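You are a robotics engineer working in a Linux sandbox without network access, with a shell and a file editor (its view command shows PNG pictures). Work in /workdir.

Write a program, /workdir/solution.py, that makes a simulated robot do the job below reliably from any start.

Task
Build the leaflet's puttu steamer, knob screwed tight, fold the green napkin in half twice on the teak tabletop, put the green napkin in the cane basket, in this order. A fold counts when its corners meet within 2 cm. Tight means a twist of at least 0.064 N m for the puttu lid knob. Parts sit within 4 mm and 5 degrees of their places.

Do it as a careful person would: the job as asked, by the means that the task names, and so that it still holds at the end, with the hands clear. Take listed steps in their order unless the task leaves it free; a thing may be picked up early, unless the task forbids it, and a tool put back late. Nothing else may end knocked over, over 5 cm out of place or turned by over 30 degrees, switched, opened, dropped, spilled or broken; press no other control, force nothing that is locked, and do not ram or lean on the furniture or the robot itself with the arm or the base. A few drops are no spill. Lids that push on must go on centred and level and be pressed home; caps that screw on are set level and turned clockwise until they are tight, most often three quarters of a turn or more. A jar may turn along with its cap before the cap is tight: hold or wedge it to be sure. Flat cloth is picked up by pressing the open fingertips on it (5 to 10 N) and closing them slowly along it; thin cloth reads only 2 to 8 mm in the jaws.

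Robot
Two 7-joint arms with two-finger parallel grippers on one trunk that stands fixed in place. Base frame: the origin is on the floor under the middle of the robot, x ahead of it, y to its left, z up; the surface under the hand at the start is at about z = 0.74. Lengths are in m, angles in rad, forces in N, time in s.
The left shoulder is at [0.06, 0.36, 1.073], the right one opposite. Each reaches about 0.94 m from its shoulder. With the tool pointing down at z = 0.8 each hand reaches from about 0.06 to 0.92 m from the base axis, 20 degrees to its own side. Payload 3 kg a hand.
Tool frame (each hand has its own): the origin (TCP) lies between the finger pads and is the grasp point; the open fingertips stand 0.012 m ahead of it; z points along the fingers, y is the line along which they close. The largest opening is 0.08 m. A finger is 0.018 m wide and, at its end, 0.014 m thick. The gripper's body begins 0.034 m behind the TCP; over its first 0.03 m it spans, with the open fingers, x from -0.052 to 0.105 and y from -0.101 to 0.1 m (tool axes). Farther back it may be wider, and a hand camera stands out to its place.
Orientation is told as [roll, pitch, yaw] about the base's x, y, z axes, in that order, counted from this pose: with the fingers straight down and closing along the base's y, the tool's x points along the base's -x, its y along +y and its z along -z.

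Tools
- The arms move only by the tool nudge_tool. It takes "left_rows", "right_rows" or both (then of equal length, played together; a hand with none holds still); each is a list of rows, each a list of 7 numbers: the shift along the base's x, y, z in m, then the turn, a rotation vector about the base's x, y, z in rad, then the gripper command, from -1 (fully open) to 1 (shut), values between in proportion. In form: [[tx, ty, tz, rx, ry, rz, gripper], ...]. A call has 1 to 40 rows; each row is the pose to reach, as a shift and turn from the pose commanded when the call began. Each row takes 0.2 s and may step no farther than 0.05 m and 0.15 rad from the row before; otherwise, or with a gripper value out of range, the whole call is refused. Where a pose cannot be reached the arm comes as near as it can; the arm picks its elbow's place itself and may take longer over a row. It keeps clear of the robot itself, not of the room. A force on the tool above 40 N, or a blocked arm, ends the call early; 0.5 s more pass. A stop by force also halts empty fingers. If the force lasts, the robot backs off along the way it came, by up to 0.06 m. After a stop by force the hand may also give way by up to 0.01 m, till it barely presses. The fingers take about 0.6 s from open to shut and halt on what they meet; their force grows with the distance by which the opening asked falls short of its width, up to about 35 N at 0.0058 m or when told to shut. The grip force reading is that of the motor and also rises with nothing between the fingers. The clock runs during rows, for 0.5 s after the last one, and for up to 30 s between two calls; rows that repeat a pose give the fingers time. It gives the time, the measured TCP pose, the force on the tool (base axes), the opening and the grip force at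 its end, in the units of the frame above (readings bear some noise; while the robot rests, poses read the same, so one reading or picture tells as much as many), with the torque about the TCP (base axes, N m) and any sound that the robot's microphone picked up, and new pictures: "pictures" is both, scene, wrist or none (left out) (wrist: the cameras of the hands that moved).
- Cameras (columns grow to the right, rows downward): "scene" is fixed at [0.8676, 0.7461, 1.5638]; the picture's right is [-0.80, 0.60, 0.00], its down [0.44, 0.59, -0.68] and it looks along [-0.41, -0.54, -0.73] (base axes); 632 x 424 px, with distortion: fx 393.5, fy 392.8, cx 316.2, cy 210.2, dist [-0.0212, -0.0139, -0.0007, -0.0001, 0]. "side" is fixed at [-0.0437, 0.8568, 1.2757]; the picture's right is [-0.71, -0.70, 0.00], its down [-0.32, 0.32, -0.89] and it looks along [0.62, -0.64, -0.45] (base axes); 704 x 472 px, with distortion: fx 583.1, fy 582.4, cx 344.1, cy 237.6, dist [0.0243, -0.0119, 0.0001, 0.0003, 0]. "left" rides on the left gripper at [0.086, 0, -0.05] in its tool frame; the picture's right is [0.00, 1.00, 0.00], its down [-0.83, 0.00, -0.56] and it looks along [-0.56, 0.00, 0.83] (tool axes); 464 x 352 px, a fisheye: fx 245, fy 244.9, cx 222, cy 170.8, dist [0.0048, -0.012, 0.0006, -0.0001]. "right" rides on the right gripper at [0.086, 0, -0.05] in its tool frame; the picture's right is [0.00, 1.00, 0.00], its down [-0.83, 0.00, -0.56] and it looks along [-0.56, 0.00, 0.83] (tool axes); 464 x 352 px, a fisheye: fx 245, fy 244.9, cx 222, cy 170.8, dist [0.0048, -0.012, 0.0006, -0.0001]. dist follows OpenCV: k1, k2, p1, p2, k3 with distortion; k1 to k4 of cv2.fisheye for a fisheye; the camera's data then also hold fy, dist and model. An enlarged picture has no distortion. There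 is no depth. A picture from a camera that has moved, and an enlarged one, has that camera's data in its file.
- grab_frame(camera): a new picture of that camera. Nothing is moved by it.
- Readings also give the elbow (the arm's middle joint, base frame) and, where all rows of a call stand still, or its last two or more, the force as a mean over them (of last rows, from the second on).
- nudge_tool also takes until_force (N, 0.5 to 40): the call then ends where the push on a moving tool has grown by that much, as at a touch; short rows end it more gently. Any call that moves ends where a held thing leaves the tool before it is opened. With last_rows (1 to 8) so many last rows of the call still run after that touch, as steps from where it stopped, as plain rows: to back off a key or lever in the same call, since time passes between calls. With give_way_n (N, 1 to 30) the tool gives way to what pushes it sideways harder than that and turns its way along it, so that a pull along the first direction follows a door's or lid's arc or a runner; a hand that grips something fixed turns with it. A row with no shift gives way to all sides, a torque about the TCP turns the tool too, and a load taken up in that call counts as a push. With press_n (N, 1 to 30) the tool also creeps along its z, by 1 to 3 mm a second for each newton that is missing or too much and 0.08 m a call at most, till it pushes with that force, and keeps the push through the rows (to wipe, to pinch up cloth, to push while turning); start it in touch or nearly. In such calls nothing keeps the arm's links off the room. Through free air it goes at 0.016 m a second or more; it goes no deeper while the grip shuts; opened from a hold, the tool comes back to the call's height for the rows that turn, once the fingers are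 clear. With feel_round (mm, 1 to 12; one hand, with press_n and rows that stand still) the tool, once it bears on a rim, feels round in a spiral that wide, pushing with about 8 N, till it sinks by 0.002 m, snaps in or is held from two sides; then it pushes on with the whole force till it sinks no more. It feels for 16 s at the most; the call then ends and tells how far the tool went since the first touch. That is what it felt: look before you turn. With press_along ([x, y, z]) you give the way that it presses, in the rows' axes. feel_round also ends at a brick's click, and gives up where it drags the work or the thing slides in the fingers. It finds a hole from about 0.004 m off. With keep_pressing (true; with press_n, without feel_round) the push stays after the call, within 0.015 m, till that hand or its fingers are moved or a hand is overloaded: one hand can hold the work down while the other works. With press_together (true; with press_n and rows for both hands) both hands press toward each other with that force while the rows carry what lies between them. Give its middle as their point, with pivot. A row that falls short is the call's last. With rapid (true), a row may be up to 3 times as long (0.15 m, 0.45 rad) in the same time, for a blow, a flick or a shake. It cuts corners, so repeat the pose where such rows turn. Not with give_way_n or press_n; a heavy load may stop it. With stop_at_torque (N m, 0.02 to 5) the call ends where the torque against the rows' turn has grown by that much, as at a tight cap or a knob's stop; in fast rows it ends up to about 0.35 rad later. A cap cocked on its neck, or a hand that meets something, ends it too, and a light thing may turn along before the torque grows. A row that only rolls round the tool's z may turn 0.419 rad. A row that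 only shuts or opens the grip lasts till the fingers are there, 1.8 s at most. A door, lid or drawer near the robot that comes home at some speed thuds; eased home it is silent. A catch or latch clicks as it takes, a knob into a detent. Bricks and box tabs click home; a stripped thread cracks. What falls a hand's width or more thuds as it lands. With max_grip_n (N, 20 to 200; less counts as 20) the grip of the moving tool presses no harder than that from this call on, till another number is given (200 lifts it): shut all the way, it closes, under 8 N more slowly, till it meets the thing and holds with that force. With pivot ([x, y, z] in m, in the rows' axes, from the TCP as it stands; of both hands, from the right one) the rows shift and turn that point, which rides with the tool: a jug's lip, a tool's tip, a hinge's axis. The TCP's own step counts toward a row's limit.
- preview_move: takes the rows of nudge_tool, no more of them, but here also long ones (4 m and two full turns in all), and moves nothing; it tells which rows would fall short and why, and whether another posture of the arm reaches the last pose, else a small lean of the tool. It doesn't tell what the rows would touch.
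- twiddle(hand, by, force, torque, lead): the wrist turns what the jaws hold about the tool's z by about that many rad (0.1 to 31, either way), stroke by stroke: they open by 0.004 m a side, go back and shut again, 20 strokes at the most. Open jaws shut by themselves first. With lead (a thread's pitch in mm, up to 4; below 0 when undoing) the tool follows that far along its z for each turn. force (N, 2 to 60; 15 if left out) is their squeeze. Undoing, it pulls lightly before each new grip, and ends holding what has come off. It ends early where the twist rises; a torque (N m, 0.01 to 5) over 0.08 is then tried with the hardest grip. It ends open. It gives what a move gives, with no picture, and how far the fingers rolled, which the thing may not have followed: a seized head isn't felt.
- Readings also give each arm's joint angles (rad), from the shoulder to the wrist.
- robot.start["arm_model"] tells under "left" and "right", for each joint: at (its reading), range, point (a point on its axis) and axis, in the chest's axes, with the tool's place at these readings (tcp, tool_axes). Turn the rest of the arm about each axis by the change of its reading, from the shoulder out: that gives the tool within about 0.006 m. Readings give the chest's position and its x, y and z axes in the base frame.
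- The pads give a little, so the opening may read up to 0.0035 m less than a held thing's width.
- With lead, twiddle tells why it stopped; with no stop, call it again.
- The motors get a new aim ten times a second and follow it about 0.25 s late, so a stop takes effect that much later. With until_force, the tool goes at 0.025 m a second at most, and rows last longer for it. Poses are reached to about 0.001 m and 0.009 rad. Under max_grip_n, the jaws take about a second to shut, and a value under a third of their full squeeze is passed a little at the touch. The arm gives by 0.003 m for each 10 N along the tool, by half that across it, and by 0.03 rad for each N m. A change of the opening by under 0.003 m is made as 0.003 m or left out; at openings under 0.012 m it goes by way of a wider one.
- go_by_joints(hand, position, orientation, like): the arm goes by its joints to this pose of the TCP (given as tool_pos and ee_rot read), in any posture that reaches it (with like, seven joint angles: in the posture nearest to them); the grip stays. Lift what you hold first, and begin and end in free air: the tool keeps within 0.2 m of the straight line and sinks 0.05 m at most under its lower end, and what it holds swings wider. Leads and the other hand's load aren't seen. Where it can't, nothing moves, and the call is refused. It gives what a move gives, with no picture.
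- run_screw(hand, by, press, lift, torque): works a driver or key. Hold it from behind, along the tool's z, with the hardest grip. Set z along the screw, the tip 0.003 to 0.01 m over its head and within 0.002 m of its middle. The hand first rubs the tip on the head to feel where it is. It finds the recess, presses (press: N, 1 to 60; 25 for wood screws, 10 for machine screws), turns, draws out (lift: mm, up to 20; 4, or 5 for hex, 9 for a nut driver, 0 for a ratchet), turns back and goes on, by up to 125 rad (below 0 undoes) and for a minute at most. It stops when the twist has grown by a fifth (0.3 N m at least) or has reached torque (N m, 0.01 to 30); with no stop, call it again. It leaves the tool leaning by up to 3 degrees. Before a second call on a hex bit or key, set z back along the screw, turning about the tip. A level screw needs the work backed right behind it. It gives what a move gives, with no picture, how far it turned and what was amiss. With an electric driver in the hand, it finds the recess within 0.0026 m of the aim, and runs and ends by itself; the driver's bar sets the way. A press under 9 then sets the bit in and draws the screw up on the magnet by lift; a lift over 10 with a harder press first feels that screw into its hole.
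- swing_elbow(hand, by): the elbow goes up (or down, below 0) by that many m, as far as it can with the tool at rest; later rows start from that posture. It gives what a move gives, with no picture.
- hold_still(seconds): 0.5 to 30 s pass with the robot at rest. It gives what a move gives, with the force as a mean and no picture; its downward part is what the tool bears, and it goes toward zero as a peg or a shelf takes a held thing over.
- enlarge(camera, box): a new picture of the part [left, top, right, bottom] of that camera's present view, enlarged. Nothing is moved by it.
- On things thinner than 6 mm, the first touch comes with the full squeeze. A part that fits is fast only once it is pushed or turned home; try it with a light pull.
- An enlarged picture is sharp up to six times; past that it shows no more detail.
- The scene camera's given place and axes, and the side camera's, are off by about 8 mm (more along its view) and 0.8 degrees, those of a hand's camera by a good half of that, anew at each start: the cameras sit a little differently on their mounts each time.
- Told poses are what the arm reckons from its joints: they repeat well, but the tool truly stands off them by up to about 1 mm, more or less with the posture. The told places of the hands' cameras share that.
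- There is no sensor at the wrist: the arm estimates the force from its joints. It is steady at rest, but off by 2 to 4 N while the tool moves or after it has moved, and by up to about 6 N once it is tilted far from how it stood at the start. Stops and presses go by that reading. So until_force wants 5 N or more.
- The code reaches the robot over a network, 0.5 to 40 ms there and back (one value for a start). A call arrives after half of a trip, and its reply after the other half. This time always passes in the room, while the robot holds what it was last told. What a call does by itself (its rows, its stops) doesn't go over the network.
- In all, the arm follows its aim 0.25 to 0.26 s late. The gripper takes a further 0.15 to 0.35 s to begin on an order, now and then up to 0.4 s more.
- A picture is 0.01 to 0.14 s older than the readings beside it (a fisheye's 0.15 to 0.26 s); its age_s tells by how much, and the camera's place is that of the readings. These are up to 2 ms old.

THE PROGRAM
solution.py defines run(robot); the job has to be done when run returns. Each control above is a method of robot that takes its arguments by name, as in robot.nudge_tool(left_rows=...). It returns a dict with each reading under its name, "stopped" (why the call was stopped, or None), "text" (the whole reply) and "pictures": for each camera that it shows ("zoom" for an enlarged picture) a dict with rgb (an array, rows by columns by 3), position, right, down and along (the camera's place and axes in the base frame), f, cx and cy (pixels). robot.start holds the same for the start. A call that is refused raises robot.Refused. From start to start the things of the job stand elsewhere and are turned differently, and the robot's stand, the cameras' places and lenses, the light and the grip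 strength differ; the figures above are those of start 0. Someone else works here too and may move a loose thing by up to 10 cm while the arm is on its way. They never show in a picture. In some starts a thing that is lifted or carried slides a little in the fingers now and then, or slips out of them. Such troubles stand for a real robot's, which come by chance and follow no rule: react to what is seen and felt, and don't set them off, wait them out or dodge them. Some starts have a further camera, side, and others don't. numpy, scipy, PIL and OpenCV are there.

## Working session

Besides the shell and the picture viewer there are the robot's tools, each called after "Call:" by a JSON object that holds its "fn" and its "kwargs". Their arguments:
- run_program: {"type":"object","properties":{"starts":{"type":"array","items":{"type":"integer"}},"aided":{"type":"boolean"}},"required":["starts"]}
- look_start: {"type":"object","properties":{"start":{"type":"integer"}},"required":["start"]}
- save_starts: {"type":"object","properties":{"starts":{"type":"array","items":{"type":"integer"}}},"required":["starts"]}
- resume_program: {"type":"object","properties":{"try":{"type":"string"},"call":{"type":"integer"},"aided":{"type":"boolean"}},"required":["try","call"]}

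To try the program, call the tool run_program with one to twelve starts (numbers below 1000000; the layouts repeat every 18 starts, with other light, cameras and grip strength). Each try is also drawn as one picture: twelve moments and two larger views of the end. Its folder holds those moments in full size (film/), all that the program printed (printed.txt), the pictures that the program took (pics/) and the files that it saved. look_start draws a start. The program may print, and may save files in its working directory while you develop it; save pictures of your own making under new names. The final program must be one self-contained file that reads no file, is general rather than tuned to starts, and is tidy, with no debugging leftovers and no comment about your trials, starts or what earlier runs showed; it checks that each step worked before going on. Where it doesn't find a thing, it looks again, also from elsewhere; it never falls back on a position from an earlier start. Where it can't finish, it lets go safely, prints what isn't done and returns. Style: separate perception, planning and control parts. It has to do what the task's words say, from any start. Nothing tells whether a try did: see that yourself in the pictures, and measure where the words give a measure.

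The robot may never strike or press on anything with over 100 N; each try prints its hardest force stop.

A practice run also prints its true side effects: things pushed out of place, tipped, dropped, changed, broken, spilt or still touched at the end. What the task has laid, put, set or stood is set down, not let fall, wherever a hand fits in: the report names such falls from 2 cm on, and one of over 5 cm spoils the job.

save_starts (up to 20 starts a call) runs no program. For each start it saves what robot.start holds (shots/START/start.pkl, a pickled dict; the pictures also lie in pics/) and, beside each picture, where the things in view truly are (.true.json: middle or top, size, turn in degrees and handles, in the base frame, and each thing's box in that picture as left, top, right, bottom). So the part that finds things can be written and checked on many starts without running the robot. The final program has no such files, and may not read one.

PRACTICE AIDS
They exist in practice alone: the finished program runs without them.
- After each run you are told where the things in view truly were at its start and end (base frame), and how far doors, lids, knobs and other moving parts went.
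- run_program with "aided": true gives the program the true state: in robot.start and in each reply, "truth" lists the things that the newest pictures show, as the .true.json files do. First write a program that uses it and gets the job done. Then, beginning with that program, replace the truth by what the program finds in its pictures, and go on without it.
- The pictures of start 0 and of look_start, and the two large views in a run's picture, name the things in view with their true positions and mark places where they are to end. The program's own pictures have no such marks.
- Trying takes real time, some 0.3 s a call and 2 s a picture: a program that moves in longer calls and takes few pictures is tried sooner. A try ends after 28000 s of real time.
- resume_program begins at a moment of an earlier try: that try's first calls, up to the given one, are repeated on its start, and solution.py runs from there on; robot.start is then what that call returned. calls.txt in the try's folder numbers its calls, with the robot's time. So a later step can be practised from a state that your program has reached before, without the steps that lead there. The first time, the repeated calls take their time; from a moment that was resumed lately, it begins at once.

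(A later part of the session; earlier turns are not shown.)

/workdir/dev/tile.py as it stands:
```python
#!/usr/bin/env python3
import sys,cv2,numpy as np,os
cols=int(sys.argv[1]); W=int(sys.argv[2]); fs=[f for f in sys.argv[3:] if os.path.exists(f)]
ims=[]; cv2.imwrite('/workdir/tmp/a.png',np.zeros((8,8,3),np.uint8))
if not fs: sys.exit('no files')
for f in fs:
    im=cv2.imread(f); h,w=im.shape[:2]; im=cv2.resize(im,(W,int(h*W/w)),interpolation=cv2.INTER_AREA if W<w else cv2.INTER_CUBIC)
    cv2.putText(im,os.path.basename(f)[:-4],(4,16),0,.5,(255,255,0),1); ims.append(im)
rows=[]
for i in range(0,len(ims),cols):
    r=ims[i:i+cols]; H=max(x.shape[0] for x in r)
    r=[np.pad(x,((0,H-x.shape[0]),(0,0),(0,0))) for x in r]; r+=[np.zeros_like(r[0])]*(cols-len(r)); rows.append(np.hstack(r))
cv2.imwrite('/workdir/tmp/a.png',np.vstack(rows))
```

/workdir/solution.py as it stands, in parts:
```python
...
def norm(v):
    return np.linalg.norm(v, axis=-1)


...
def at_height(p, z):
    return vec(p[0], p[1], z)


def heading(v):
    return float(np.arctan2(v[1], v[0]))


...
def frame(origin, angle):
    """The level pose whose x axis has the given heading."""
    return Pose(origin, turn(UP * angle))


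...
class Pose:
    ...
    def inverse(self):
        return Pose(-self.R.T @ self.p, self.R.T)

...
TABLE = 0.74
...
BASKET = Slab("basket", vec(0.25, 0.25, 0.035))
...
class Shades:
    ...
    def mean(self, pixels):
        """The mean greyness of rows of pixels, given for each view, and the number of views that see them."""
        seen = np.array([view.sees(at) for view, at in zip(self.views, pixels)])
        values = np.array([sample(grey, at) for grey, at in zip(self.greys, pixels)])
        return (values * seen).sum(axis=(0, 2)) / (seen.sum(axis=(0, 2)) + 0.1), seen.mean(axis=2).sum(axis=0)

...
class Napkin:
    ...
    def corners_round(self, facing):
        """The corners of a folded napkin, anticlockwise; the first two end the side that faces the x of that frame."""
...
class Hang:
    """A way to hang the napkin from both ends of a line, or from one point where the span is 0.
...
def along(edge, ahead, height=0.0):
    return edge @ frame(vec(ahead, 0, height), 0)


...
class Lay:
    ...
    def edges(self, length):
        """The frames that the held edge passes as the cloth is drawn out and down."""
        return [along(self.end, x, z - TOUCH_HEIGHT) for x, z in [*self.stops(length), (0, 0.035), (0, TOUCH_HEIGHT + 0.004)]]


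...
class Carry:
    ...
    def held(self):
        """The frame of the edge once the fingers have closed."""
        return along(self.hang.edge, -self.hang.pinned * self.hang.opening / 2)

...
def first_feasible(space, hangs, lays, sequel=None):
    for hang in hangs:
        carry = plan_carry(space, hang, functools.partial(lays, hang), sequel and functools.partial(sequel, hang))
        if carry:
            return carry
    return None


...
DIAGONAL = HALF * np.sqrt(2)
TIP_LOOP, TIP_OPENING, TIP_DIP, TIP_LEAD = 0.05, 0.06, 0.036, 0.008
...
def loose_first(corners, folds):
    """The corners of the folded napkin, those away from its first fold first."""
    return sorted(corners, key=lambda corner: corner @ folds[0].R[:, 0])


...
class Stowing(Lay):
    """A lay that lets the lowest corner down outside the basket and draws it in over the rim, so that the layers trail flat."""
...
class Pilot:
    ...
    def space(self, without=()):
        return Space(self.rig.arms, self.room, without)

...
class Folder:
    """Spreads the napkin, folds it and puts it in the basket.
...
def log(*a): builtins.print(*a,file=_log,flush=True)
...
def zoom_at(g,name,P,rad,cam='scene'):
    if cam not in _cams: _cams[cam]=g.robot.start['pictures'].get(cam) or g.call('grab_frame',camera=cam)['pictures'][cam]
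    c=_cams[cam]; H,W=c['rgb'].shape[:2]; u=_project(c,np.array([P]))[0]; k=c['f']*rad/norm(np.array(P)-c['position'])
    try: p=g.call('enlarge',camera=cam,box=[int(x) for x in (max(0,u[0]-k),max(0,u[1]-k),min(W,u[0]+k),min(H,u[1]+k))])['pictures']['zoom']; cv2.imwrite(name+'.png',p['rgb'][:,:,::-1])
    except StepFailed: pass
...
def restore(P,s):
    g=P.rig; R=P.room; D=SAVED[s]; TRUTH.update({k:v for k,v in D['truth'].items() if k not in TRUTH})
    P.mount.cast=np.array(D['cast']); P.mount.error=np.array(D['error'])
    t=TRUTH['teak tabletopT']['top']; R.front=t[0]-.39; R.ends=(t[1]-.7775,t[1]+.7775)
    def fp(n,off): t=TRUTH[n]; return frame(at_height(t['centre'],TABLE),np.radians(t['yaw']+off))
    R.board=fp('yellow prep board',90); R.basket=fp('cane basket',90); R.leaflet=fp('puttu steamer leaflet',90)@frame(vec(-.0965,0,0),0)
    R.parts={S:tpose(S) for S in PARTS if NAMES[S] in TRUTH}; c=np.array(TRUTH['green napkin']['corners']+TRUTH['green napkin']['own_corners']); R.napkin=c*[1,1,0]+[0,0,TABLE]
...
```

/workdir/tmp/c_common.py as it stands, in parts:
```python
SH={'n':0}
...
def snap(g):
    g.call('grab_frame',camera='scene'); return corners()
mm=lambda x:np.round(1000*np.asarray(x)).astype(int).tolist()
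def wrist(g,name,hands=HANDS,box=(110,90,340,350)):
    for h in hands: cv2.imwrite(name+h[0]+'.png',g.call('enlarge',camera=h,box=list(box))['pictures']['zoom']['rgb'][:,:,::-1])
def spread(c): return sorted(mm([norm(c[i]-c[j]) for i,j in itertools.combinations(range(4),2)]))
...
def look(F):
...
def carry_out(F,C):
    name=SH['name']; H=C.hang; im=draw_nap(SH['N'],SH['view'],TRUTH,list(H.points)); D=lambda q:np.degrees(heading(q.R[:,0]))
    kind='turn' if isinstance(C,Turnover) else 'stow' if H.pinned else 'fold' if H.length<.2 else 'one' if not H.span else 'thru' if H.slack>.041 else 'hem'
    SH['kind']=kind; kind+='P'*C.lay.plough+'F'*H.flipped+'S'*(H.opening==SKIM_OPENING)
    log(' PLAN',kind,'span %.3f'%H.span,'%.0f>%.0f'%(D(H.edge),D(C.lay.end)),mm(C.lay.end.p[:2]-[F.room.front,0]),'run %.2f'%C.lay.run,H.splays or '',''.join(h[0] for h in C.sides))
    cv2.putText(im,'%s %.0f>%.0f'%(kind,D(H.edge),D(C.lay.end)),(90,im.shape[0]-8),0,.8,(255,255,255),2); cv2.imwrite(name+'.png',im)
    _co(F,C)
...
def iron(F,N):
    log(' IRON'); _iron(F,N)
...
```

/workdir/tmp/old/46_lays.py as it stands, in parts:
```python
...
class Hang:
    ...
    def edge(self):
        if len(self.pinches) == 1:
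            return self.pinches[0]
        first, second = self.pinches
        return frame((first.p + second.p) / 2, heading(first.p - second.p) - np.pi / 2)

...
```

```bash
cd /workdir; for d in runs/068_start*; do echo "== $d"; awk '/PLAN fold/{p=1} p' $d/log.txt | grep -E "LOOK|back|PULL|PLAN|PRINT|skew|pinch|held" | sed -E 's/ sheet.*hems/ hems/; s/ #[0-9]+ t[0-9]+ real/ r/; s/\[([0-9]+), ([0-9]+)\] d /\1x\2 d /' | cut -c1-135 | head -34; done > tmp/o.txt; wc tmp/o.txt; sed -n 1,150p tmp/o.txt
```

```text
  268  3445 16797 tmp/o.txt
== runs/068_start270
 PLAN fold span 0.312 -44>-75 [271, 13] run 0.30  lr
  pinch [0.0025, 0.0021] z [0.2, 0.5] #81
LOOK n04 0.49 f0 0 367x189 d [11, 39, 340, 351, 358, 369] z [2, 0, 2, 7] r 622
  skew 10
PRINT the corners of the first fold do not meet
LOOK n05 0.49 f0 0 367x189 d [11, 39, 340, 351, 358, 369] z [2, 0, 2, 7] r 628
 PLAN hemPFS span 0.266 -76>-8 [419, -10] run 0.47  lr
  pinch [0.0067, 0.0022] z [1.8, 0.8] #108
LOOK n06 0.39 f0 0 [365, 151]  r 904
 PLAN hem span 0.189 177>172 [129, -28] run 0.43  lr
  pinch [0.0022, 0.0078] z [-0.2, 0.2] #130
LOOK n07 0.44 f0 0 [314, 196]  r 1192
 PLAN hemF span 0.203 171>158 [170, 74] run 0.43  lr
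  pinch [0.0019, 0.0019] z [0.6, 0.2] #154
LOOK n08 0.94 f0 1 [359, 356] hems [2, 5, 5, 2] r 1398
LOOK n09 0.94 f0 1 [356, 354] hems [2, 9, 7, 2] r 1427
 PLAN hemP span 0.214 -22>0 [448, -10] run 0.47  lr
  pinch [0.0037, 0.0018] z [-0.3, 0.1] #185
LOOK n10 0.92 f0 1 [357, 354] hems [2, 15, 6, 7] r 1628
== runs/068_start271
 PLAN fold span 0.316 -90>-90 [220, 154] run 0.30  lr
  pinch [0.0022, 0.0022] z [0.3, 0.0] #92
LOOK n05 0.49 f0 0 358x180 d [4, 10, 344, 346, 353, 355] z [0, 0, 3, 6] r 879
  skew 5
LOOK n06 0.49 f1 1 358x179 d [4, 9, 345, 347, 354, 356] z [0, 0, 3, 5] r 1061
 PLAN turn span 0.138 -179>-180 [347, 206] run 0.00 (0.15, 0.0) lr
  pinch [0.0023, 0.0056] z [0.1, -0.7] 9 [14, 14] [[9.5, -0.03], [12.2, -0.05]] [0.038, -0.042] #159
  held [0.0023, 0.003] [0.0025, 0.0031]
LOOK n07 0.26 f2 1 186x182 d [4, 6, 7, 8, 12, 14] z [0, 0, 8, 3] r 1565
   back [10, 1] true 0(1,9,0) 1(5,11,0) 2(11,4,8) 3(7,5,3) xy 11 3d 14
LOOK n08 0.26 f2 1 186x183 d [4, 6, 7, 8, 13, 15] z [0, 0, 8, 3] r 1627
   back [10, 2] true 0(1,11,0) 1(5,11,0) 2(11,3,8) 3(7,6,3) xy 12 3d 15
 PULL left 4 dir 1 dip 0.022 0.0 5 [15] [[3.8, 0.04]] [-0.023]
LOOK n09 0.25 f2 1 186x182 d [4, 7, 7, 8, 14, 15] z [0, 0, 9, 3] r 1682
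   back [10, 1] true 0(1,10,0) 1(5,11,0) 2(10,2,9) 3(7,5,3) xy 12 3d 15
LOOK n10 0.25 f2 1 186x182 d [4, 7, 7, 8, 14, 15] z [0, 0, 9, 3] r 1687
   back [9, 2] true 0(0,11,0) 1(4,12,0) 2(9,3,9) 3(6,6,3) xy 12 3d 15
 PLAN stow span 0.000 -136>-121 [126, -238] run 0.26 (0.0, 0.0) l
  pinch [0.0049] z [0.5] 2 [14] [[11.0, -0.13]] [-0.032] #237
  held [0.0025] [0.0025]
LOOK n11 0.26 f2 1 195x183 d [7, 12, 18, 19, 20, 21] z [5, 6, 17, 11] r 1830
   back [17, 2] true 0(1,10,0) 1(18,2,1) 2(17,5,12) 3(2,13,6) xy 20 3d 21
LOOK n12 0.26 f2 1 196x182 d [6, 9, 19, 20, 20, 21] z [5, 6, 14, 10] r 1896
   back [19, 2] true 0(0,9,0) 1(18,0,1) 2(18,5,9) 3(2,13,5) xy 21 3d 21
 PULL left 13 dir 21 dip 0.022 0.0 4 [20] [[3.5, 0.13]] [-0.021]
LOOK n13 0.26 f2 1 194x183 d [4, 13, 17, 18, 24, 25] z [5, 5, 14, 8] r 1950
   back [18, 2] true 0(0,8,0) 1(22,-2,0) 2(16,4,9) 3(1,10,3) xy 25 3d 25
LOOK n14 0.26 f2 1 194x183 d [4, 13, 17, 18, 24, 25] z [5, 5, 14, 8] r 1959
   back [17, 2] true 0(0,8,0) 1(22,-1,0) 2(15,5,9) 3(0,10,3) xy 25 3d 25
== runs/068_start273
 PLAN fold span 0.319 175>-105 [214, -30] run 0.30  lr
  pinch [0.003, 0.0026] z [0.7, 0.1] #229
LOOK n12 0.44 f0 0 362x167 d [4, 5, 352, 353, 355, 356] z [12, 0, 0, 8] r 1537
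  skew 10
PRINT the corners of the first fold do not meet
LOOK n13 0.44 f0 0 362x167 d [4, 5, 352, 353, 355, 356] z [12, 0, 0, 8] r 1542
== runs/068_start274
== runs/068_start276
 PLAN fold span 0.316 174>-112 [234, -79] run 0.30  lr
  pinch [0.0022, 0.0022] z [0.4, 0.1] #117
LOOK n07 0.49 f0 0 362x181 d [7, 10, 344, 349, 351, 355] z [7, 13, 18, 13] r 861
  skew 1
LOOK n08 0.49 f1 1 363x180 d [7, 8, 348, 350, 355, 357] z [3, 10, 12, 9] r 1025
 PLAN turn span 0.138 -22>-20 [133, 18] run 0.00 (0.15, 0.0) lr
  pinch [0.0038, 0.0038] z [-0.4, -0.6] 5 [15, 13] [[9.7, 0.03], [10.6, 0.11]] [-0.026, 0.021] #169
  held [0.0034, 0.0032] [0.0036, 0.0032]
LOOK n09 0.25 f2 1 184x182 d [5, 7, 7, 8, 12, 14] z [11, 8, 4, 2] r 1465
   back [11, 3] true 0(12,5,11) 1(6,2,8) 2(0,4,4) 3(4,5,2) xy 12 3d 14
LOOK n10 0.25 f2 1 185x180 d [5, 8, 8, 9, 14, 16] z [13, 9, 3, 2] r 1545
   back [12, 4] true 0(12,4,13) 1(6,2,9) 2(-1,4,3) 3(4,4,2) xy 13 3d 16
 PULL left 6 dir 158 dip 0.022 0.0 5 [15] [[4.3, -0.02]] [-0.024]
LOOK n11 0.25 f2 1 181x181 d [6, 7, 7, 8, 13, 15] z [13, 8, 3, 1] r 1607
   back [8, 4] true 0(9,4,13) 1(3,2,8) 2(-2,3,3) 3(4,3,1) xy 11 3d 15
LOOK n12 0.25 f2 1 181x181 d [6, 7, 7, 8, 13, 15] z [13, 8, 3, 1] r 1612
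   back [8, 3] true 0(9,3,13) 1(3,1,8) 2(-2,3,3) 3(3,3,1) xy 11 3d 15
 PLAN stow span 0.000 -65>-41 [257, -355] run 0.26 (0.0, 0.0) r
  pinch [0.0023] z [0.3] 2 [13] [[9.3, 0.11]] [0.03] #248
  held [0.0023] [0.0023]
LOOK n13 0.26 f2 1 200x185 d [12, 16, 22, 24, 27, 28] z [18, 14, 6, 19] r 1794
   back [0, 34] true 0(1,36,13) 1(-1,25,9) 2(-2,11,1) 3(18,15,14) xy 27 3d 28
LOOK n14 0.26 f2 1 199x185 d [12, 16, 22, 24, 27, 28] z [18, 14, 6, 19] r 1803
   back [1, 34] true 0(1,35,13) 1(-1,24,9) 2(-2,10,1) 3(18,14,14) xy 27 3d 28
LOOK n15 0.26 f2 1 199x185 d [12, 16, 22, 24, 27, 28] z [18, 14, 6, 19] r 1808
   back [0, 34] true 0(1,35,13) 1(-1,24,9) 2(-2,10,1) 3(18,14,14) xy 27 3d 28
== runs/068_start279
 PLAN fold span 0.315 177>90 [220, 196] run 0.29  lr
  pinch [0.0021, 0.0023] z [0.0, 0.6] #89
LOOK n05 0.47 f0 0 357x177 d [6, 11, 342, 348, 350, 356] z [0, 0, 5, 0] r 610
  skew 0
LOOK n06 0.47 f1 1 357x177 d [4, 10, 345, 349, 352, 356] z [0, 0, 5, 0] r 808
 PLAN turn span 0.138 0>-1 [91, 144] run 0.00 (0.0, 0.15) lr
  pinch [0.0072, 0.0075] z [-0.5, 0.5] 7 [13, 15] [[12.4, -0.13], [10.4, -0.04]] [-0.023, 0.024] #149
  held [0.0049, 0.0029] [0.0049, 0.0029]
LOOK n07 0.25 f2 1 182x180 d [8, 9, 17, 19, 22, 22] z [15, 11, 1, 0] r 1265
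   back [14, 6] true 0(17,6,15) 1(16,14,11) 2(0,2,1) 3(5,8,0) xy 20 3d 22
LOOK n08 0.25 f2 1 180x180 d [8, 9, 10, 15, 18, 21] z [14, 9, 1, 0] r 1358
   back [14, 4] true 0(15,5,14) 1(9,8,9) 2(-1,1,1) 3(4,8,0) xy 16 3d 21
 PULL left 8 dir 180 dip 0.022 0.0 4 [15] [[5.1, -0.06]] [0.018]
LOOK n09 0.25 f2 1 181x180 d [8, 8, 9, 12, 17, 20] z [13, 7, 1, 0] r 1414
   back [12, 4] true 0(15,4,13) 1(8,6,7) 2(-1,2,1) 3(5,7,0) xy 16 3d 20
LOOK n10 0.25 f2 1 181x180 d [8, 8, 9, 12, 17, 20] z [13, 7, 1, 0] r 1421
   back [12, 4] true 0(15,4,13) 1(8,6,7) 2(-1,2,1) 3(4,7,0) xy 16 3d 20
 PLAN stow span 0.000 42>47 [252, -179] run 0.26 (0.0, 0.0) r
  pinch [0.0032] z [0.8] 4 [14] [[9.5, 0.07]] [-0.023] #228
  held [0.0023] [0.0023]
LOOK n11 0.25 f2 1 188x185 d [15, 19, 24, 52, 57, 64] z [26, 14, 5, 5] r 1636
   back [15, 4] true 0(16,6,21) 1(1,10,9) 2(10,16,0) 3(58,38,0) xy 64 3d 64
LOOK n12 0.25 f2 1 189x188 d [16, 18, 19, 49, 54, 64] z [19, 11, 5, 6] r 1734
   back [15, 5] true 0(17,8,14) 1(1,11,6) 2(13,20,0) 3(58,39,1) xy 64 3d 64
 PULL left 9 dir -179 dip 0.022 0.0 7 [20] [[3.7, -0.28]] [0.023]
LOOK n13 0.25 f2 1 189x187 d [21, 21, 25, 47, 55, 65] z [28, 16, 4, 5] r 1801
   back [14, 6] true 0(18,11,23) 1(1,13,11) 2(18,18,-1) 3(60,40,0) xy 64 3d 65
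LOOK n14 0.25 f2 1 189x187 d [21, 21, 25, 47, 55, 65] z [28, 16, 4, 5] r 1811
   back [14, 7] true 0(18,11,23) 1(1,13,11) 2(18,18,-1) 3(59,40,0) xy 64 3d 65
== runs/068_start282
 PLAN fold span 0.309 172>-120 [270, -83] run 0.30  lr
  pinch [0.065, 0.065] z [16.4, 30.7] #75
PRINT a hand did not get to its place (stopped in row 3 (right hand): the force on the tool passed its limit at 46 N (the readings are 
LOOK n04 0.91 f0 1 [358, 349] hems [7, 4, 3, 11] r 489
 PLAN fold span 0.309 172>-120 [270, -83] run 0.30  lr
  pinch [0.065, 0.065] z [32.2, 32.9] #86
PRINT a hand did not get to its place (stopped in row 3 (right hand): the force on the tool passed its limit at 40 N (the readings are 
LOOK n05 0.91 f0 1 [357, 349] hems [7, 4, 3, 11] r 521
 PLAN fold span 0.308 172>-120 [270, -83] run 0.30  lr
  pinch [0.0022, 0.0022] z [0.2, -0.1] #100
LOOK n06 0.48 f0 0 358x182 d [8, 19, 333, 339, 352, 358] z [0, 1, 0, 0] r 646
  skew 4
LOOK n07 0.49 f1 1 361x178 d [9, 17, 339, 345, 355, 361] z [0, 1, 0, 0] r 849
 PLAN turn span 0.139 -31>-30 [182, 31] run 0.00 (0.15, 0.0) lr
  pinch [0.0034, 0.0073] z [-0.3, -0.4] 5 [14, 13] [[10.7, -0.03], [10.9, 0.03]] [-0.026, 0.021] #158
PRINT a layer stayed on the table
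LOOK n08 0.47 f1 1 348x181 d [10, 17, 329, 329, 345, 346] z [0, 1, 10, 0] r 1015
 PLAN turn span 0.133 -32>-30 [189, 30] run 0.00 (0.15, 0.0) lr
  pinch [0.0028, 0.0042] z [-0.2, -0.7] 6 [14, 13] [[9.7, 0.08], [9.6, 0.02]] [-0.023, 0.02] #181
  held [0.0028, 0.0042] [0.0028, 0.0045]
LOOK n09 0.25 f2 1 188x183 d [12, 13, 16, 19, 19, 21] z [0, 1, 6, 14] r 1481
   back [16, 0] true 0(15,2,0) 1(22,13,1) 2(4,4,6) 3(21,-1,14) xy 20 3d 21
LOOK n10 0.25 f2 1 188x181 d [11, 13, 14, 18, 19, 22] z [0, 1, 5, 12] r 1571
   back [15, 1] true 0(13,5,0) 1(22,15,1) 2(3,5,5) 3(18,0,12) xy 22 3d 22
 PULL left 9 dir 152 dip 0.022 0.0 6 [15] [[5.1, 0.19]] [-0.023]
LOOK n11 0.25 f2 1 187x182 d [7, 14, 17, 18, 19, 21] z [0, 1, 2, 15] r 1640
   back [13, 2] true 0(11,5,0) 1(20,16,1) 2(5,5,2) 3(17,1,15) xy 19 3d 21
LOOK n12 0.25 f2 1 187x182 d [7, 14, 17, 18, 19, 21] z [0, 1, 2, 15] r 1647
   back [13, 1] true 0(10,5,0) 1(19,15,1) 2(4,5,2) 3(16,1,15) xy 19 3d 21
 PLAN stow span 0.000 -68>-44 [252, -388] run 0.26 (0.0, 0.0) r
  pinch [0.0042] z [0.1] 4 [13] [[10.4, 0.06]] [0.026] #264
  held [0.0039] [0.0039]
LOOK n13 0.26 f2 1 194x192 d [1, 19, 23, 23, 33, 33] z [5, 6, 8, 19] r 1841
   back [10, 16] true 0(26,1,0) 1(26,1,1) 2(0,22,3) 3(15,16,14) xy 33 3d 33
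```

```bash
cd /workdir; sed -n 151,268p tmp/o.txt | grep -v -E "^LOOK.*f2 1" | cut -c1-125
```

```text
== runs/068_start283
== runs/068_start285
 PLAN fold span 0.317 143>90 [265, 283] run 0.27  lr
  pinch [0.0022, 0.0022] z [0.5, 0.4] #208
LOOK n10 0.48 f0 0 360x185 d [17, 42, 319, 326, 346, 354] z [5, 0, 0, 10] r 1510
  skew 4
LOOK n11 0.48 f1 1 359x187 d [17, 43, 324, 326, 351, 355] z [3, 0, 2, 9] r 1656
 PLAN turn span 0.126 2>-3 [136, 225] run 0.00 (0.0, 0.15) lr
  pinch [0.0039, 0.0022] z [-0.0, 0.2] 5 [13, 15] [[11.1, 0.03], [9.8, -0.04]] [-0.021, 0.024] #266
PRINT a layer stayed on the table
LOOK n12 0.46 f1 1 348x189 d [18, 39, 318, 322, 332, 337] z [26, -1, 1, 10] r 1765
 PLAN turn span 0.130 2>-2 [144, 225] run 0.00 (0.0, 0.15) lr
  pinch [0.0039, 0.0064] z [-0.0, -0.1] 4 [13, 15] [[10.3, 0.01], [9.3, 0.1]] [-0.023, 0.026] #291
  held [0.0034, 0.005] [0.0034, 0.005]
   back [14, 4] true 0(1,6,1) 1(23,15,22) 2(3,14,0) 3(3,3,1) xy 24 3d 32
   back [17, 4] true 0(0,5,0) 1(20,11,22) 2(2,14,0) 3(2,2,1) xy 21 3d 31
 PULL left 11 dir -177 dip 0.022 0.0 5 [15] [[3.6, -0.06]] [0.021]
   back [14, 5] true 0(-1,6,1) 1(22,15,25) 2(3,16,0) 3(2,5,1) xy 25 3d 34
   back [15, 5] true 0(-1,6,1) 1(22,15,25) 2(3,16,0) 3(2,5,1) xy 25 3d 34
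== runs/068_start286
 PLAN fold span 0.313 -173>-105 [214, -36] run 0.30  lr
  pinch [0.0023, 0.0026] z [0.0, 0.4] #85
LOOK n04 0.48 f0 0 358x189 d [4, 9, 351, 353, 354, 356] z [0, 0, 9, 2] r 565
  skew 4
LOOK n05 0.48 f1 1 358x181 d [4, 10, 351, 353, 354, 357] z [0, 0, 9, 3] r 727
 PLAN turn span 0.129 -15>-14 [102, 50] run 0.00 (0.15, 0.0) lr
  pinch [0.0036, 0.004] z [-0.2, 0.4] 5 [14, 14] [[11.1, 0.04], [11.3, 0.0]] [-0.024, 0.026] #136
  held [0.0036, 0.0023] [0.0036, 0.0026]
   back [17, -1] true 0(16,-2,6) 1(5,5,0) 2(2,-1,1) 3(2,0,2) xy 14 3d 15
   back [17, 0] true 0(16,-2,6) 1(3,6,0) 2(2,0,1) 3(2,1,2) xy 15 3d 16
 PULL left 11 dir 164 dip 0.022 0.0 6 [15] [[4.0, 0.02]] [-0.019]
   back [14, 1] true 0(13,0,5) 1(6,5,0) 2(5,-1,1) 3(2,1,1) xy 11 3d 12
 PULL left 8 dir 168 dip 0.022 0.0 5 [15] [[5.3, 0.28]] [0.021]
   back [11, 3] true 0(10,1,5) 1(5,5,0) 2(2,-1,1) 3(1,1,1) xy 9 3d 10
   back [11, 3] true 0(10,1,5) 1(4,5,0) 2(2,-1,1) 3(1,1,1) xy 9 3d 10
 PLAN stow span 0.000 -54>-41 [277, -324] run 0.26 (0.0, 0.0) r
  pinch [0.003] z [0.6] 2 [14] [[9.3, 0.12]] [0.031] #230
  held [0.0026] [0.0026]
LOOK n11 0.27 f2 0 209x194 d [16, 19, 29, 40, 41, 55] z [17, 13, 11, 5] r 1576
LOOK n12 0.27 f2 0 209x194 d [16, 19, 29, 40, 41, 55] z [17, 13, 11, 5] r 1580
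LOOK n13 0.27 f2 0 209x194 d [16, 19, 29, 40, 41, 55] z [17, 13, 11, 5] r 1585
PRINT Fold 2 is not neat and has to be made again.
PRINT Fold 1 is not neat and has to be made again.
 PLAN thruS span 0.165 -136>165 [205, 124] run 0.41  lr
  pinch [0.0, 0.005] z [1.7, 1.4] #256
PRINT a pinch came up empty
LOOK n14 0.27 f0 0 [213, 190]  r 1702
== runs/068_start288
 PLAN fold span 0.317 173>-112 [219, -63] run 0.30  lr
  pinch [0.0023, 0.0023] z [-0.5, 0.2] #99
LOOK n05 0.48 f0 0 356x178 d [8, 16, 345, 345, 352, 352] z [7, 0, 0, 14] r 873
  skew 3
LOOK n06 0.48 f1 1 360x180 d [7, 11, 348, 349, 352, 353] z [6, 0, 0, 8] r 1065
 PLAN turn span 0.139 -21>-22 [118, 33] run 0.00 (0.15, 0.0) lr
  pinch [0.0087, 0.0061] z [-0.9, -0.4] 6 [14, 13] [[10.5, 0.11], [11.5, -0.06]] [-0.026, 0.016] #158
  held [0.007, 0.0052] [0.007, 0.0052]
   back [19, 11] true 0(1,0,3) 1(1,5,0) 2(16,9,8) 3(11,2,4) xy 17 3d 18
   back [20, 9] true 0(3,0,3) 1(2,5,0) 2(18,7,10) 3(11,2,3) xy 17 3d 19
 PULL left 14 dir 159 dip 0.022 0.0 4 [14] [[3.4, 0.23]] [-0.016]
   back [13, 11] true 0(2,2,3) 1(2,6,0) 2(12,10,14) 3(9,4,4) xy 13 3d 18
 PULL left 7 dir 162 dip 0.022 0.0 5 [14] [[3.3, -0.27]] [-0.026]
   back [13, 11] true 0(3,0,3) 1(3,6,0) 2(11,10,14) 3(10,3,4) xy 13 3d 17
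   back [13, 11] true 0(3,1,3) 1(3,6,0) 2(11,11,14) 3(10,4,4) xy 13 3d 17
 PLAN stow span 0.000 -63>-52 [247, -377] run 0.26 (0.0, 0.0) r
  pinch [0.0049] z [0.2] 4 [14] [[11.1, -0.01]] [0.028] #253
  held [0.0038] [0.0041]
   back [20, 19] true 0(4,7,0) 1(26,0,8) 2(19,20,13) 3(22,11,6) xy 23 3d 24
   back [21, 19] true 0(4,7,0) 1(26,0,8) 2(20,19,13) 3(22,10,6) xy 23 3d 24
 PULL left 15 dir 164 dip 0.022 0.0 5 [19] [[4.8, -0.13]] [0.023]
   back [17, 18] true 0(2,7,5) 1(22,-1,6) 2(17,18,13) 3(18,10,11) xy 21 3d 21
 PULL left 11 dir 168 dip 0.022 0.0 7 [19] [[4.9, 0.05]] [0.023]
   back [15, 19] true 0(1,9,5) 1(21,-1,6) 2(16,19,14) 3(18,12,11) xy 22 3d 22
== runs/068_start297
 PLAN fold span 0.313 -179>90 [220, 197] run 0.29  lr
  pinch [0.0025, 0.0025] z [0.3, -0.2] #127
LOOK n06 0.47 f0 0 358x176 d [8, 9, 346, 349, 351, 354] z [0, 8, 4, 0] r 911
  skew 4
LOOK n07 0.47 f1 1 358x177 d [7, 8, 346, 349, 351, 354] z [0, 6, 3, 0] r 1059
 PLAN turn span 0.138 0>1 [88, 144] run 0.00 (0.0, 0.15) lr
  pinch [0.0106, 0.0049] z [-0.4, -0.7] 5 [13, 14] [[10.9, 0.01], [9.1, -0.07]] [-0.017, 0.022] #183
  held [0.007, 0.0035] [0.007, 0.0037]
   back [18, -6] true 0(23,2,4) 1(5,4,2) 2(-1,8,1) 3(9,12,0) xy 25 3d 25
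   back [18, -7] true 0(19,-2,0) 1(10,1,0) 2(-1,9,1) 3(9,12,0) xy 23 3d 23
 PULL left 12 dir -172 dip 0.022 0.0 5 [15] [[3.5, -0.3]] [0.03]
   back [18, -3] true 0(16,3,2) 1(11,4,2) 2(-1,11,1) 3(9,15,0) xy 19 3d 19
   back [17, -3] true 0(16,3,2) 1(11,4,2) 2(-1,11,1) 3(9,15,0) xy 19 3d 19
 PLAN stow span 0.000 45>47 [253, -177] run 0.26 (0.0, 0.0) r
  pinch [0.0046] z [0.0] 4 [13] [[9.5, -0.02]] [-0.028] #259
  held [0.0042] [0.0043]
   back [8, 3] true 0(6,9,9) 1(4,5,10) 2(0,3,11) 3(10,4,6) xy 9 3d 11
   back [7, 3] true 0(6,10,9) 1(4,6,10) 2(1,4,11) 3(10,4,6) xy 9 3d 11
   back [7, 3] true 0(6,9,9) 1(4,6,10) 2(0,4,11) 3(10,4,6) xy 9 3d 11
```

```bash
cd /workdir; ls runs/068_start276/*.png | head -40 | xargs -n1 basename | tr '\n' ' '; python dev/tile.py 4 400 runs/068_start271/n10_h.png runs/068_start271/n11_s.png runs/068_start276/n12_h.png runs/068_start276/n13_s.png runs/068_start279/n10_h.png runs/068_start279/n11_s.png runs/068_start282/n12_h.png runs/068_start282/n13_s.png $(ls runs/068_start286/*_h.png | head -1) $(ls runs/068_start288/*_h.png | head -1) $(ls runs/068_start297/*_h.png | head -2)
```

```text
film.png n01.png n02.png n03.png n04.png n05.png n06.png n07.png n07_s.png n08.png n08_s.png n09.png n09_s.png n10.png n10_s.png n11.png n11_s.png n12.png n12_h.png n12_s.png n13.png n13_s.png n14.png n14_s.png n15.png n15_s.png 
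```

View /workdir/tmp/a.png

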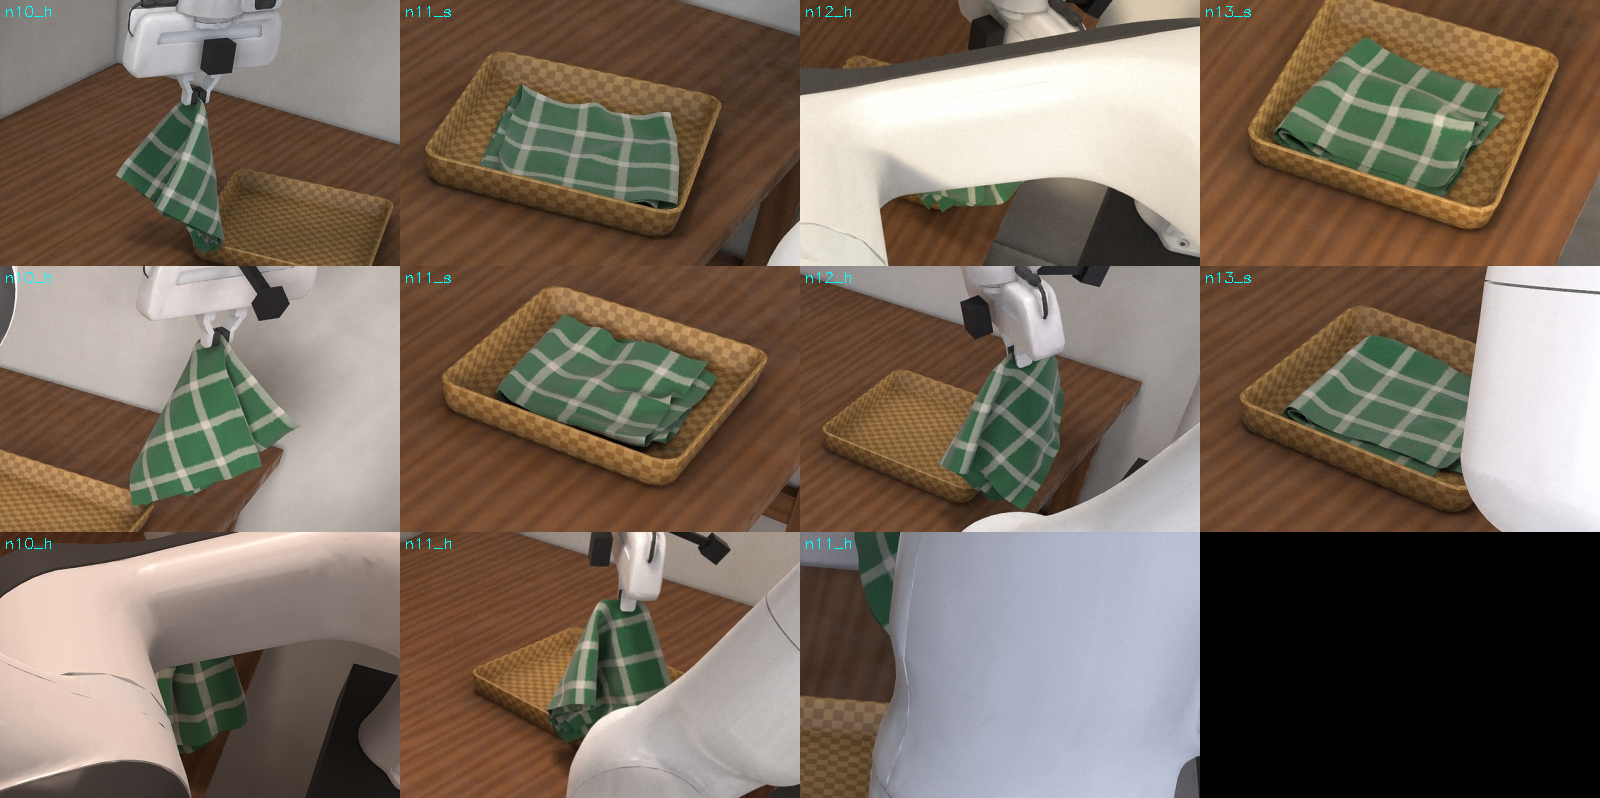

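```bash
cd /workdir; rm -rf tmp/src_068; cp -r src tmp/src_068
cat tmp/sv234.py | cut -c1-400; cat tmp/e_r1.py; cat dev/exp.sh; grep -n "def restore" -A22 dev/dbg.py; grep -E "PLAN (turn|stow)|LOOK n0[6-9]|LOOK n1" runs/068_start286/log.txt | cut -c1-150
```

```text
SAVED={0:{'truth': {'puttu pot': {'name': 'puttu pot', 'centre': [0.541, 0.691, 0.789], 'size': [0.115, 0.115, 0.098], 'yaw': -25.0, 'tilt': 0, 'foot_top_z': [0.74, 0.838]}, 'steam nozzle': {'name': 'steam nozzle', 'centre': [0.374, 0.277, 0.772], 'size': [0.08, 0.08, 0.044], 'yaw': 92.0, 'tilt': 0, 'foot_top_z': [0.75, 0.794]}, 'sieve disc': {'name': 'sieve disc', 'centre': [0.659, 0.395, 0.764],
REF={}
def st(F,tag,fr=None):
    c=snap(F.rig); fr=fr or REF['f']; q=fr.inverse()@c
    log(tag,*['(%d,%d,%d)'%tuple(mm(x)) for x in q],'d',spread(c),'#%d'%F.rig.ncall,'real %.0f'%(time.time()-T0))
_pin2=Folder.pinch
def pin2(F,C):
    REF['f']=along(C.held,-C.hang.length); st(F,'  before'); _pin2(F,C); st(F,'  pinched'); wrist(F.rig,SH['name']+'_p',list(C.sides)); zoom_at(F.rig,SH['name']+'_q',C.held.p,.12)
Folder.pinch=pin2
_low2=Folder.lower
def low2(F,C,D):
    st(F,'  hangs',along(C.lay.edges(C.hang.length)[0],0,-C.hang.length)); _low2(F,C,D); REF['f']=along(C.lay.end,-C.hang.length); st(F,'  laid')
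Folder.lower=low2
@guarded
def run(P):
    restore(P,0); g=P.rig; R=P.room; F=Folder(P); c=snap(g); R.parts[POT]=Pose(building_site(P.space()),np.eye(3)) if 0 else R.parts[POT]; N=F.look()
    F.folds=[frame(N.middle,np.radians(75)),frame(N.middle,np.radians(-14.5))]; F.margins=[.03]*3
    C=plan_stowing(P.space(),N,F.folds); F.carry_out(C); st(F,'  free')
    F.folds=[C.lay.end@C.hang.edge.inverse()@f for f in F.folds]; F.look()
#!/bin/bash
# solution.py = all sources + debug helpers + experiment from stdin
cd /workdir; cat src/*.py dev/dbg.py - > solution.py; python3 -m py_compile solution.py
63:def restore(P,s):
64-    g=P.rig; R=P.room; D=SAVED[s]; TRUTH.update({k:v for k,v in D['truth'].items() if k not in TRUTH})
65-    P.mount.cast=np.array(D['cast']); P.mount.error=np.array(D['error'])
66-    t=TRUTH['teak tabletopT']['top']; R.front=t[0]-.39; R.ends=(t[1]-.7775,t[1]+.7775)
67-    def fp(n,off): t=TRUTH[n]; return frame(at_height(t['centre'],TABLE),np.radians(t['yaw']+off))
68-    R.board=fp('yellow prep board',90); R.basket=fp('cane basket',90); R.leaflet=fp('puttu steamer leaflet',90)@frame(vec(-.0965,0,0),0)
69-    R.parts={S:tpose(S) for S in PARTS if NAMES[S] in TRUTH}; c=np.array(TRUTH['green napkin']['corners']+TRUTH['green napkin']['own_corners']); R.napkin=c*[1,1,0]+[0,0,TABLE]
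70-def closeup(P,name,p,d=.2,el=.5,r=.06,yaws=ALL_ROUND):
71-    try: v=P.look(np.array([p]),r,(d,d+.04),(el,el+.15,el+.3),yaws); cv2.imwrite(name+'.png',v.rgb[:,:,::-1])
72-    except StepFailed as e: log('closeup',name,e)
 PLAN turn span 0.129 -15>-14 [102, 50] run 0.00 (0.15, 0.0) lr
LOOK n06 0.25 f2 1 [190, 190] d [1, 5, 6, 15, 15, 15] z [6, 0, 1, 2] #167 t317 real 1167
LOOK n07 0.25 f2 1 [190, 186] d [1, 5, 6, 15, 15, 16] z [6, 0, 1, 2] #183 t337 real 1266
LOOK n08 0.25 f2 1 [191, 183] d [3, 6, 6, 9, 10, 12] z [5, 0, 1, 1] #200 t360 real 1342
LOOK n09 0.25 f2 1 [191, 185] d [2, 6, 6, 8, 9, 10] z [5, 0, 1, 1] #216 t381 real 1400
LOOK n10 0.25 f2 1 [192, 183] d [2, 6, 6, 8, 9, 10] z [5, 0, 1, 1] #220 t386 real 1408
 PLAN stow span 0.000 -54>-41 [277, -324] run 0.26 (0.0, 0.0) r
LOOK n11 0.27 f2 0 [209, 194] d [16, 19, 29, 40, 41, 55] z [17, 13, 11, 5] #241 t426 real 1576
LOOK n12 0.27 f2 0 [209, 194] d [16, 19, 29, 40, 41, 55] z [17, 13, 11, 5] #245 t428 real 1580
LOOK n13 0.27 f2 0 [209, 194] d [16, 19, 29, 40, 41, 55] z [17, 13, 11, 5] #249 t429 real 1585
LOOK n14 0.27 f0 0 [213, 190]  #263 t465 real 1702
```

```bash
cd /workdir; cat > tmp/e_r2.py <<'EOF'
REF={}
def st(F,tag,fr=None):
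    c=snap(F.rig); fr=fr or REF['f']; q=fr.inverse()@c
    log(tag,*['(%d,%d,%d)'%tuple(mm(x)) for x in q],'d',spread(c),'#%d'%F.rig.ncall,'real %.0f'%(time.time()-T0))
_pin2=Folder.pinch
def pin2(F,C):
    REF['f']=along(C.held,0); st(F,'  before'); _pin2(F,C); st(F,'  pinched'); wrist(F.rig,SH['name']+'_p',list(C.sides)); zoom_at(F.rig,SH['name']+'_q',C.held.p,.12)
Folder.pinch=pin2
_low2=Folder.lower
def low2(F,C,D):
    st(F,'  hangs',along(C.lay.edges(C.hang.length)[0],0,0)); wrist(F.rig,SH['name']+'_u',list(C.sides)); _low2(F,C,D); REF['f']=along(C.lay.end,0); st(F,'  laid')
Folder.lower=low2
def plan_loose(space,napkin,folds):
    corners, reach = napkin.corners_round(folds[1]), DIAGONAL / 2 - TIP_LOOP + 0.002
    closed, loose = loose_first(corners[:2], folds)[1], loose_first(corners[2:], folds)[0]
    lays = [Stowing(along(space.room.basket @ frame(np.zeros(3), angle), reach), reach + 0.69 * BASKET.size[0]) for angle in np.pi * np.arange(0.25, 2, 0.5)]
    tip = along(frame(at_height(loose, TABLE), heading(loose - closed)), -TIP_LOOP)
    hangs = [Hang(along(tip, TIP_OPENING / 2), 0.0, DIAGONAL - TIP_LOOP, DIAGONAL, opening=TIP_OPENING, dip=TIP_DIP, splays=(splay, splay), pinned=True) for splay in (0.0, 0.15, -0.15, 0.3, -0.3)]
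    return first_feasible(space, hangs, lambda _: lays)
@guarded
def run(P):
    global TIP_LOOP,TIP_OPENING
    TIP_LOOP,TIP_OPENING=.06,.068
    restore(P,0); g=P.rig; R=P.room; F=Folder(P); c=snap(g); N=F.look()
    F.folds=[frame(N.middle,np.radians(-105)),frame(N.middle,np.radians(-14.5))]; F.margins=[.03]*3
    k=np.argmin([norm(x-c.mean(0)) for x in N.corners_round(F.folds[1])]); log('loose is',k,mm(N.corners_round(F.folds[1])),mm(c))
    if norm(loose_first(N.corners_round(F.folds[1])[2:],F.folds)[0]-c.mean(0))>.05: F.folds[0]=frame(N.middle,np.radians(75))
    C=plan_loose(P.space(),N,F.folds); F.carry_out(C); st(F,'  free')
    F.folds=[C.lay.end@C.hang.edge.inverse()@f for f in F.folds]; N=F.look(); F.iron(N); F.look()
EOF
cat tmp/sv234.py tmp/c_common.py tmp/e_r2.py | dev/exp.sh; python dev/lint.py solution.py | grep UNDEF
```

```text
(no output)
```

Call:
{"fn": "resume_program", "kwargs": {"try": "066_start234", "call": 177, "aided": true}}

```text
start 234: the program ran to its end; ended at 387 s after 51 calls; force stops 0; side effects: none; picture: runs/069_start234/film.png
truly, at the start (base frame, m): puttu pot middle [0.541, 0.308, 0.799], turned -25.0 degrees; steam nozzle middle [0.374, 0.277, 0.772], turned 92.0 degrees; sieve disc middle [0.659, 0.395, 0.764], turned 101.0 degrees; puttu cup lid middle [0.564, 0.476, 0.77], turned -167.0 degrees; puttu cup middle [0.405, 0.494, 0.781], turned 59.0 degrees; puttu lid knob middle [0.397, 0.352, 0.759], turned -100.0 degrees; green napkin middle [0.493, -0.022, 0.764], its own corners [[0.524, -0.028, 0.741], [0.47, 0.064, 0.741], [0.427, 0.028, 0.757], [0.575, -0.16, 0.754]], 18% lying open; teak tabletop top [0.685, 0.003, 0.74], turned -90.0 degrees; cane basket top [0.485, -0.308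, 0.745], turned -98.0 degrees; yellow prep board middle [0.497, 0.361, 0.745], turned -88.0 degrees; cane basket middle [0.485, -0.308, 0.757], turned -98.0 degrees; puttu steamer leaflet middle [0.845, 0.402, 0.873], turned -75.0 degrees
truly, at the end (base frame, m): puttu pot middle [0.541, 0.691, 0.789], turned -25.0 degrees; steam nozzle middle [0.374, 0.277, 0.772], turned 92.0 degrees; sieve disc middle [0.659, 0.395, 0.764], turned 101.0 degrees; puttu cup lid middle [0.564, 0.476, 0.77], turned -167.0 degrees; puttu cup middle [0.405, 0.494, 0.781], turned 59.0 degrees; puttu lid knob middle [0.397, 0.352, 0.759], turned -100.0 degrees; green napkin middle [0.482, -0.319, 0.748], its own corners [[0.385, -0.377, 0.746], [0.397, -0.367, 0.746], [0.383, -0.383, 0.76], [0.38, -0.379, 0.746]], 26% lying open; teak tabletop top [0.685, 0.003, 0.74], turned -90.0 degrees; cane basket top [0.485, -0.308, 0.745], turned -98.0 degrees; cane basket middle [0.485, -0.308, 0.757], turned -98.0 degrees
```

```bash
cd /workdir; grep -v "^  #" runs/069_start234/log.txt | cut -c1-170; ls runs/069_start234/*.png | xargs -n1 basename | tr '\n' ' '; cd runs/069_start234; python ../../dev/tile.py 4 400 n01_p?.png n01_q.png n01_u?.png n01_h.png n02_s.png n03_s.png n03.png
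```

```text
LOOK n01 0.25 f0 0 [183, 181]  #5 t322 real 7
loose is 3 [[507, -62, 742], [562, 109, 742], [402, 168, 742], [338, 0, 742]] [[340, 3, 744], [343, 8, 741], [351, 1, 757], [339, 4, 747]]
 PLAN stow span 0.000 -154>-143 [135, -350] run 0.24 (0.0, 0.0) r
  before (57,-2,4) (52,-5,1) (48,4,17) (57,-3,7) d [3, 7, 8, 16, 17, 19] #9 real 19
  pinch [0.0033] z [0.4] 4 [14] [[11.3, -0.04]] [-0.026] #15
  pinched (1,-3,12) (1,-6,1) (0,7,25) (2,-9,14) d [6, 11, 13, 16, 19, 27] #16 real 48
  hangs (2,0,11) (2,-4,1) (1,9,24) (2,-7,13) d [7, 11, 12, 16, 20, 27] #21 real 81
  held [0.0033] [0.0033]
  laid (2,-1,20) (1,-4,10) (1,8,34) (2,-7,22) d [7, 11, 12, 17, 20, 27] #25 real 103
  free (36,-9,12) (23,-4,10) (22,13,37) (37,-12,13) d [4, 14, 16, 32, 36, 38] #29 real 115
LOOK n02 0.25 f2 1 [183, 183] d [4, 14, 16, 32, 36, 38] z [11, 9, 36, 12] #34 t361 real 123
   back [0, -4] true 0(9,16,6) 1(20,23,4) 2(34,13,31) 3(5,17,7) xy 29 3d 38
 IRON
  press l 6 [20] [[4.2, -0.2]] [-0.035]
LOOK n03 0.25 f2 1 [185, 182] d [5, 15, 15, 16, 21, 25] z [5, 5, 19, 5] #51 t387 real 172
   back [3, -3] true 0(8,9,0) 1(17,22,0) 2(7,3,14) 3(3,6,0) xy 21 3d 25
end t 386.8 real 172
film.png n01.png n01_h.png n01_pr.png n01_q.png n01_ur.png n02.png n02_s.png n03.png n03_s.png 
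```

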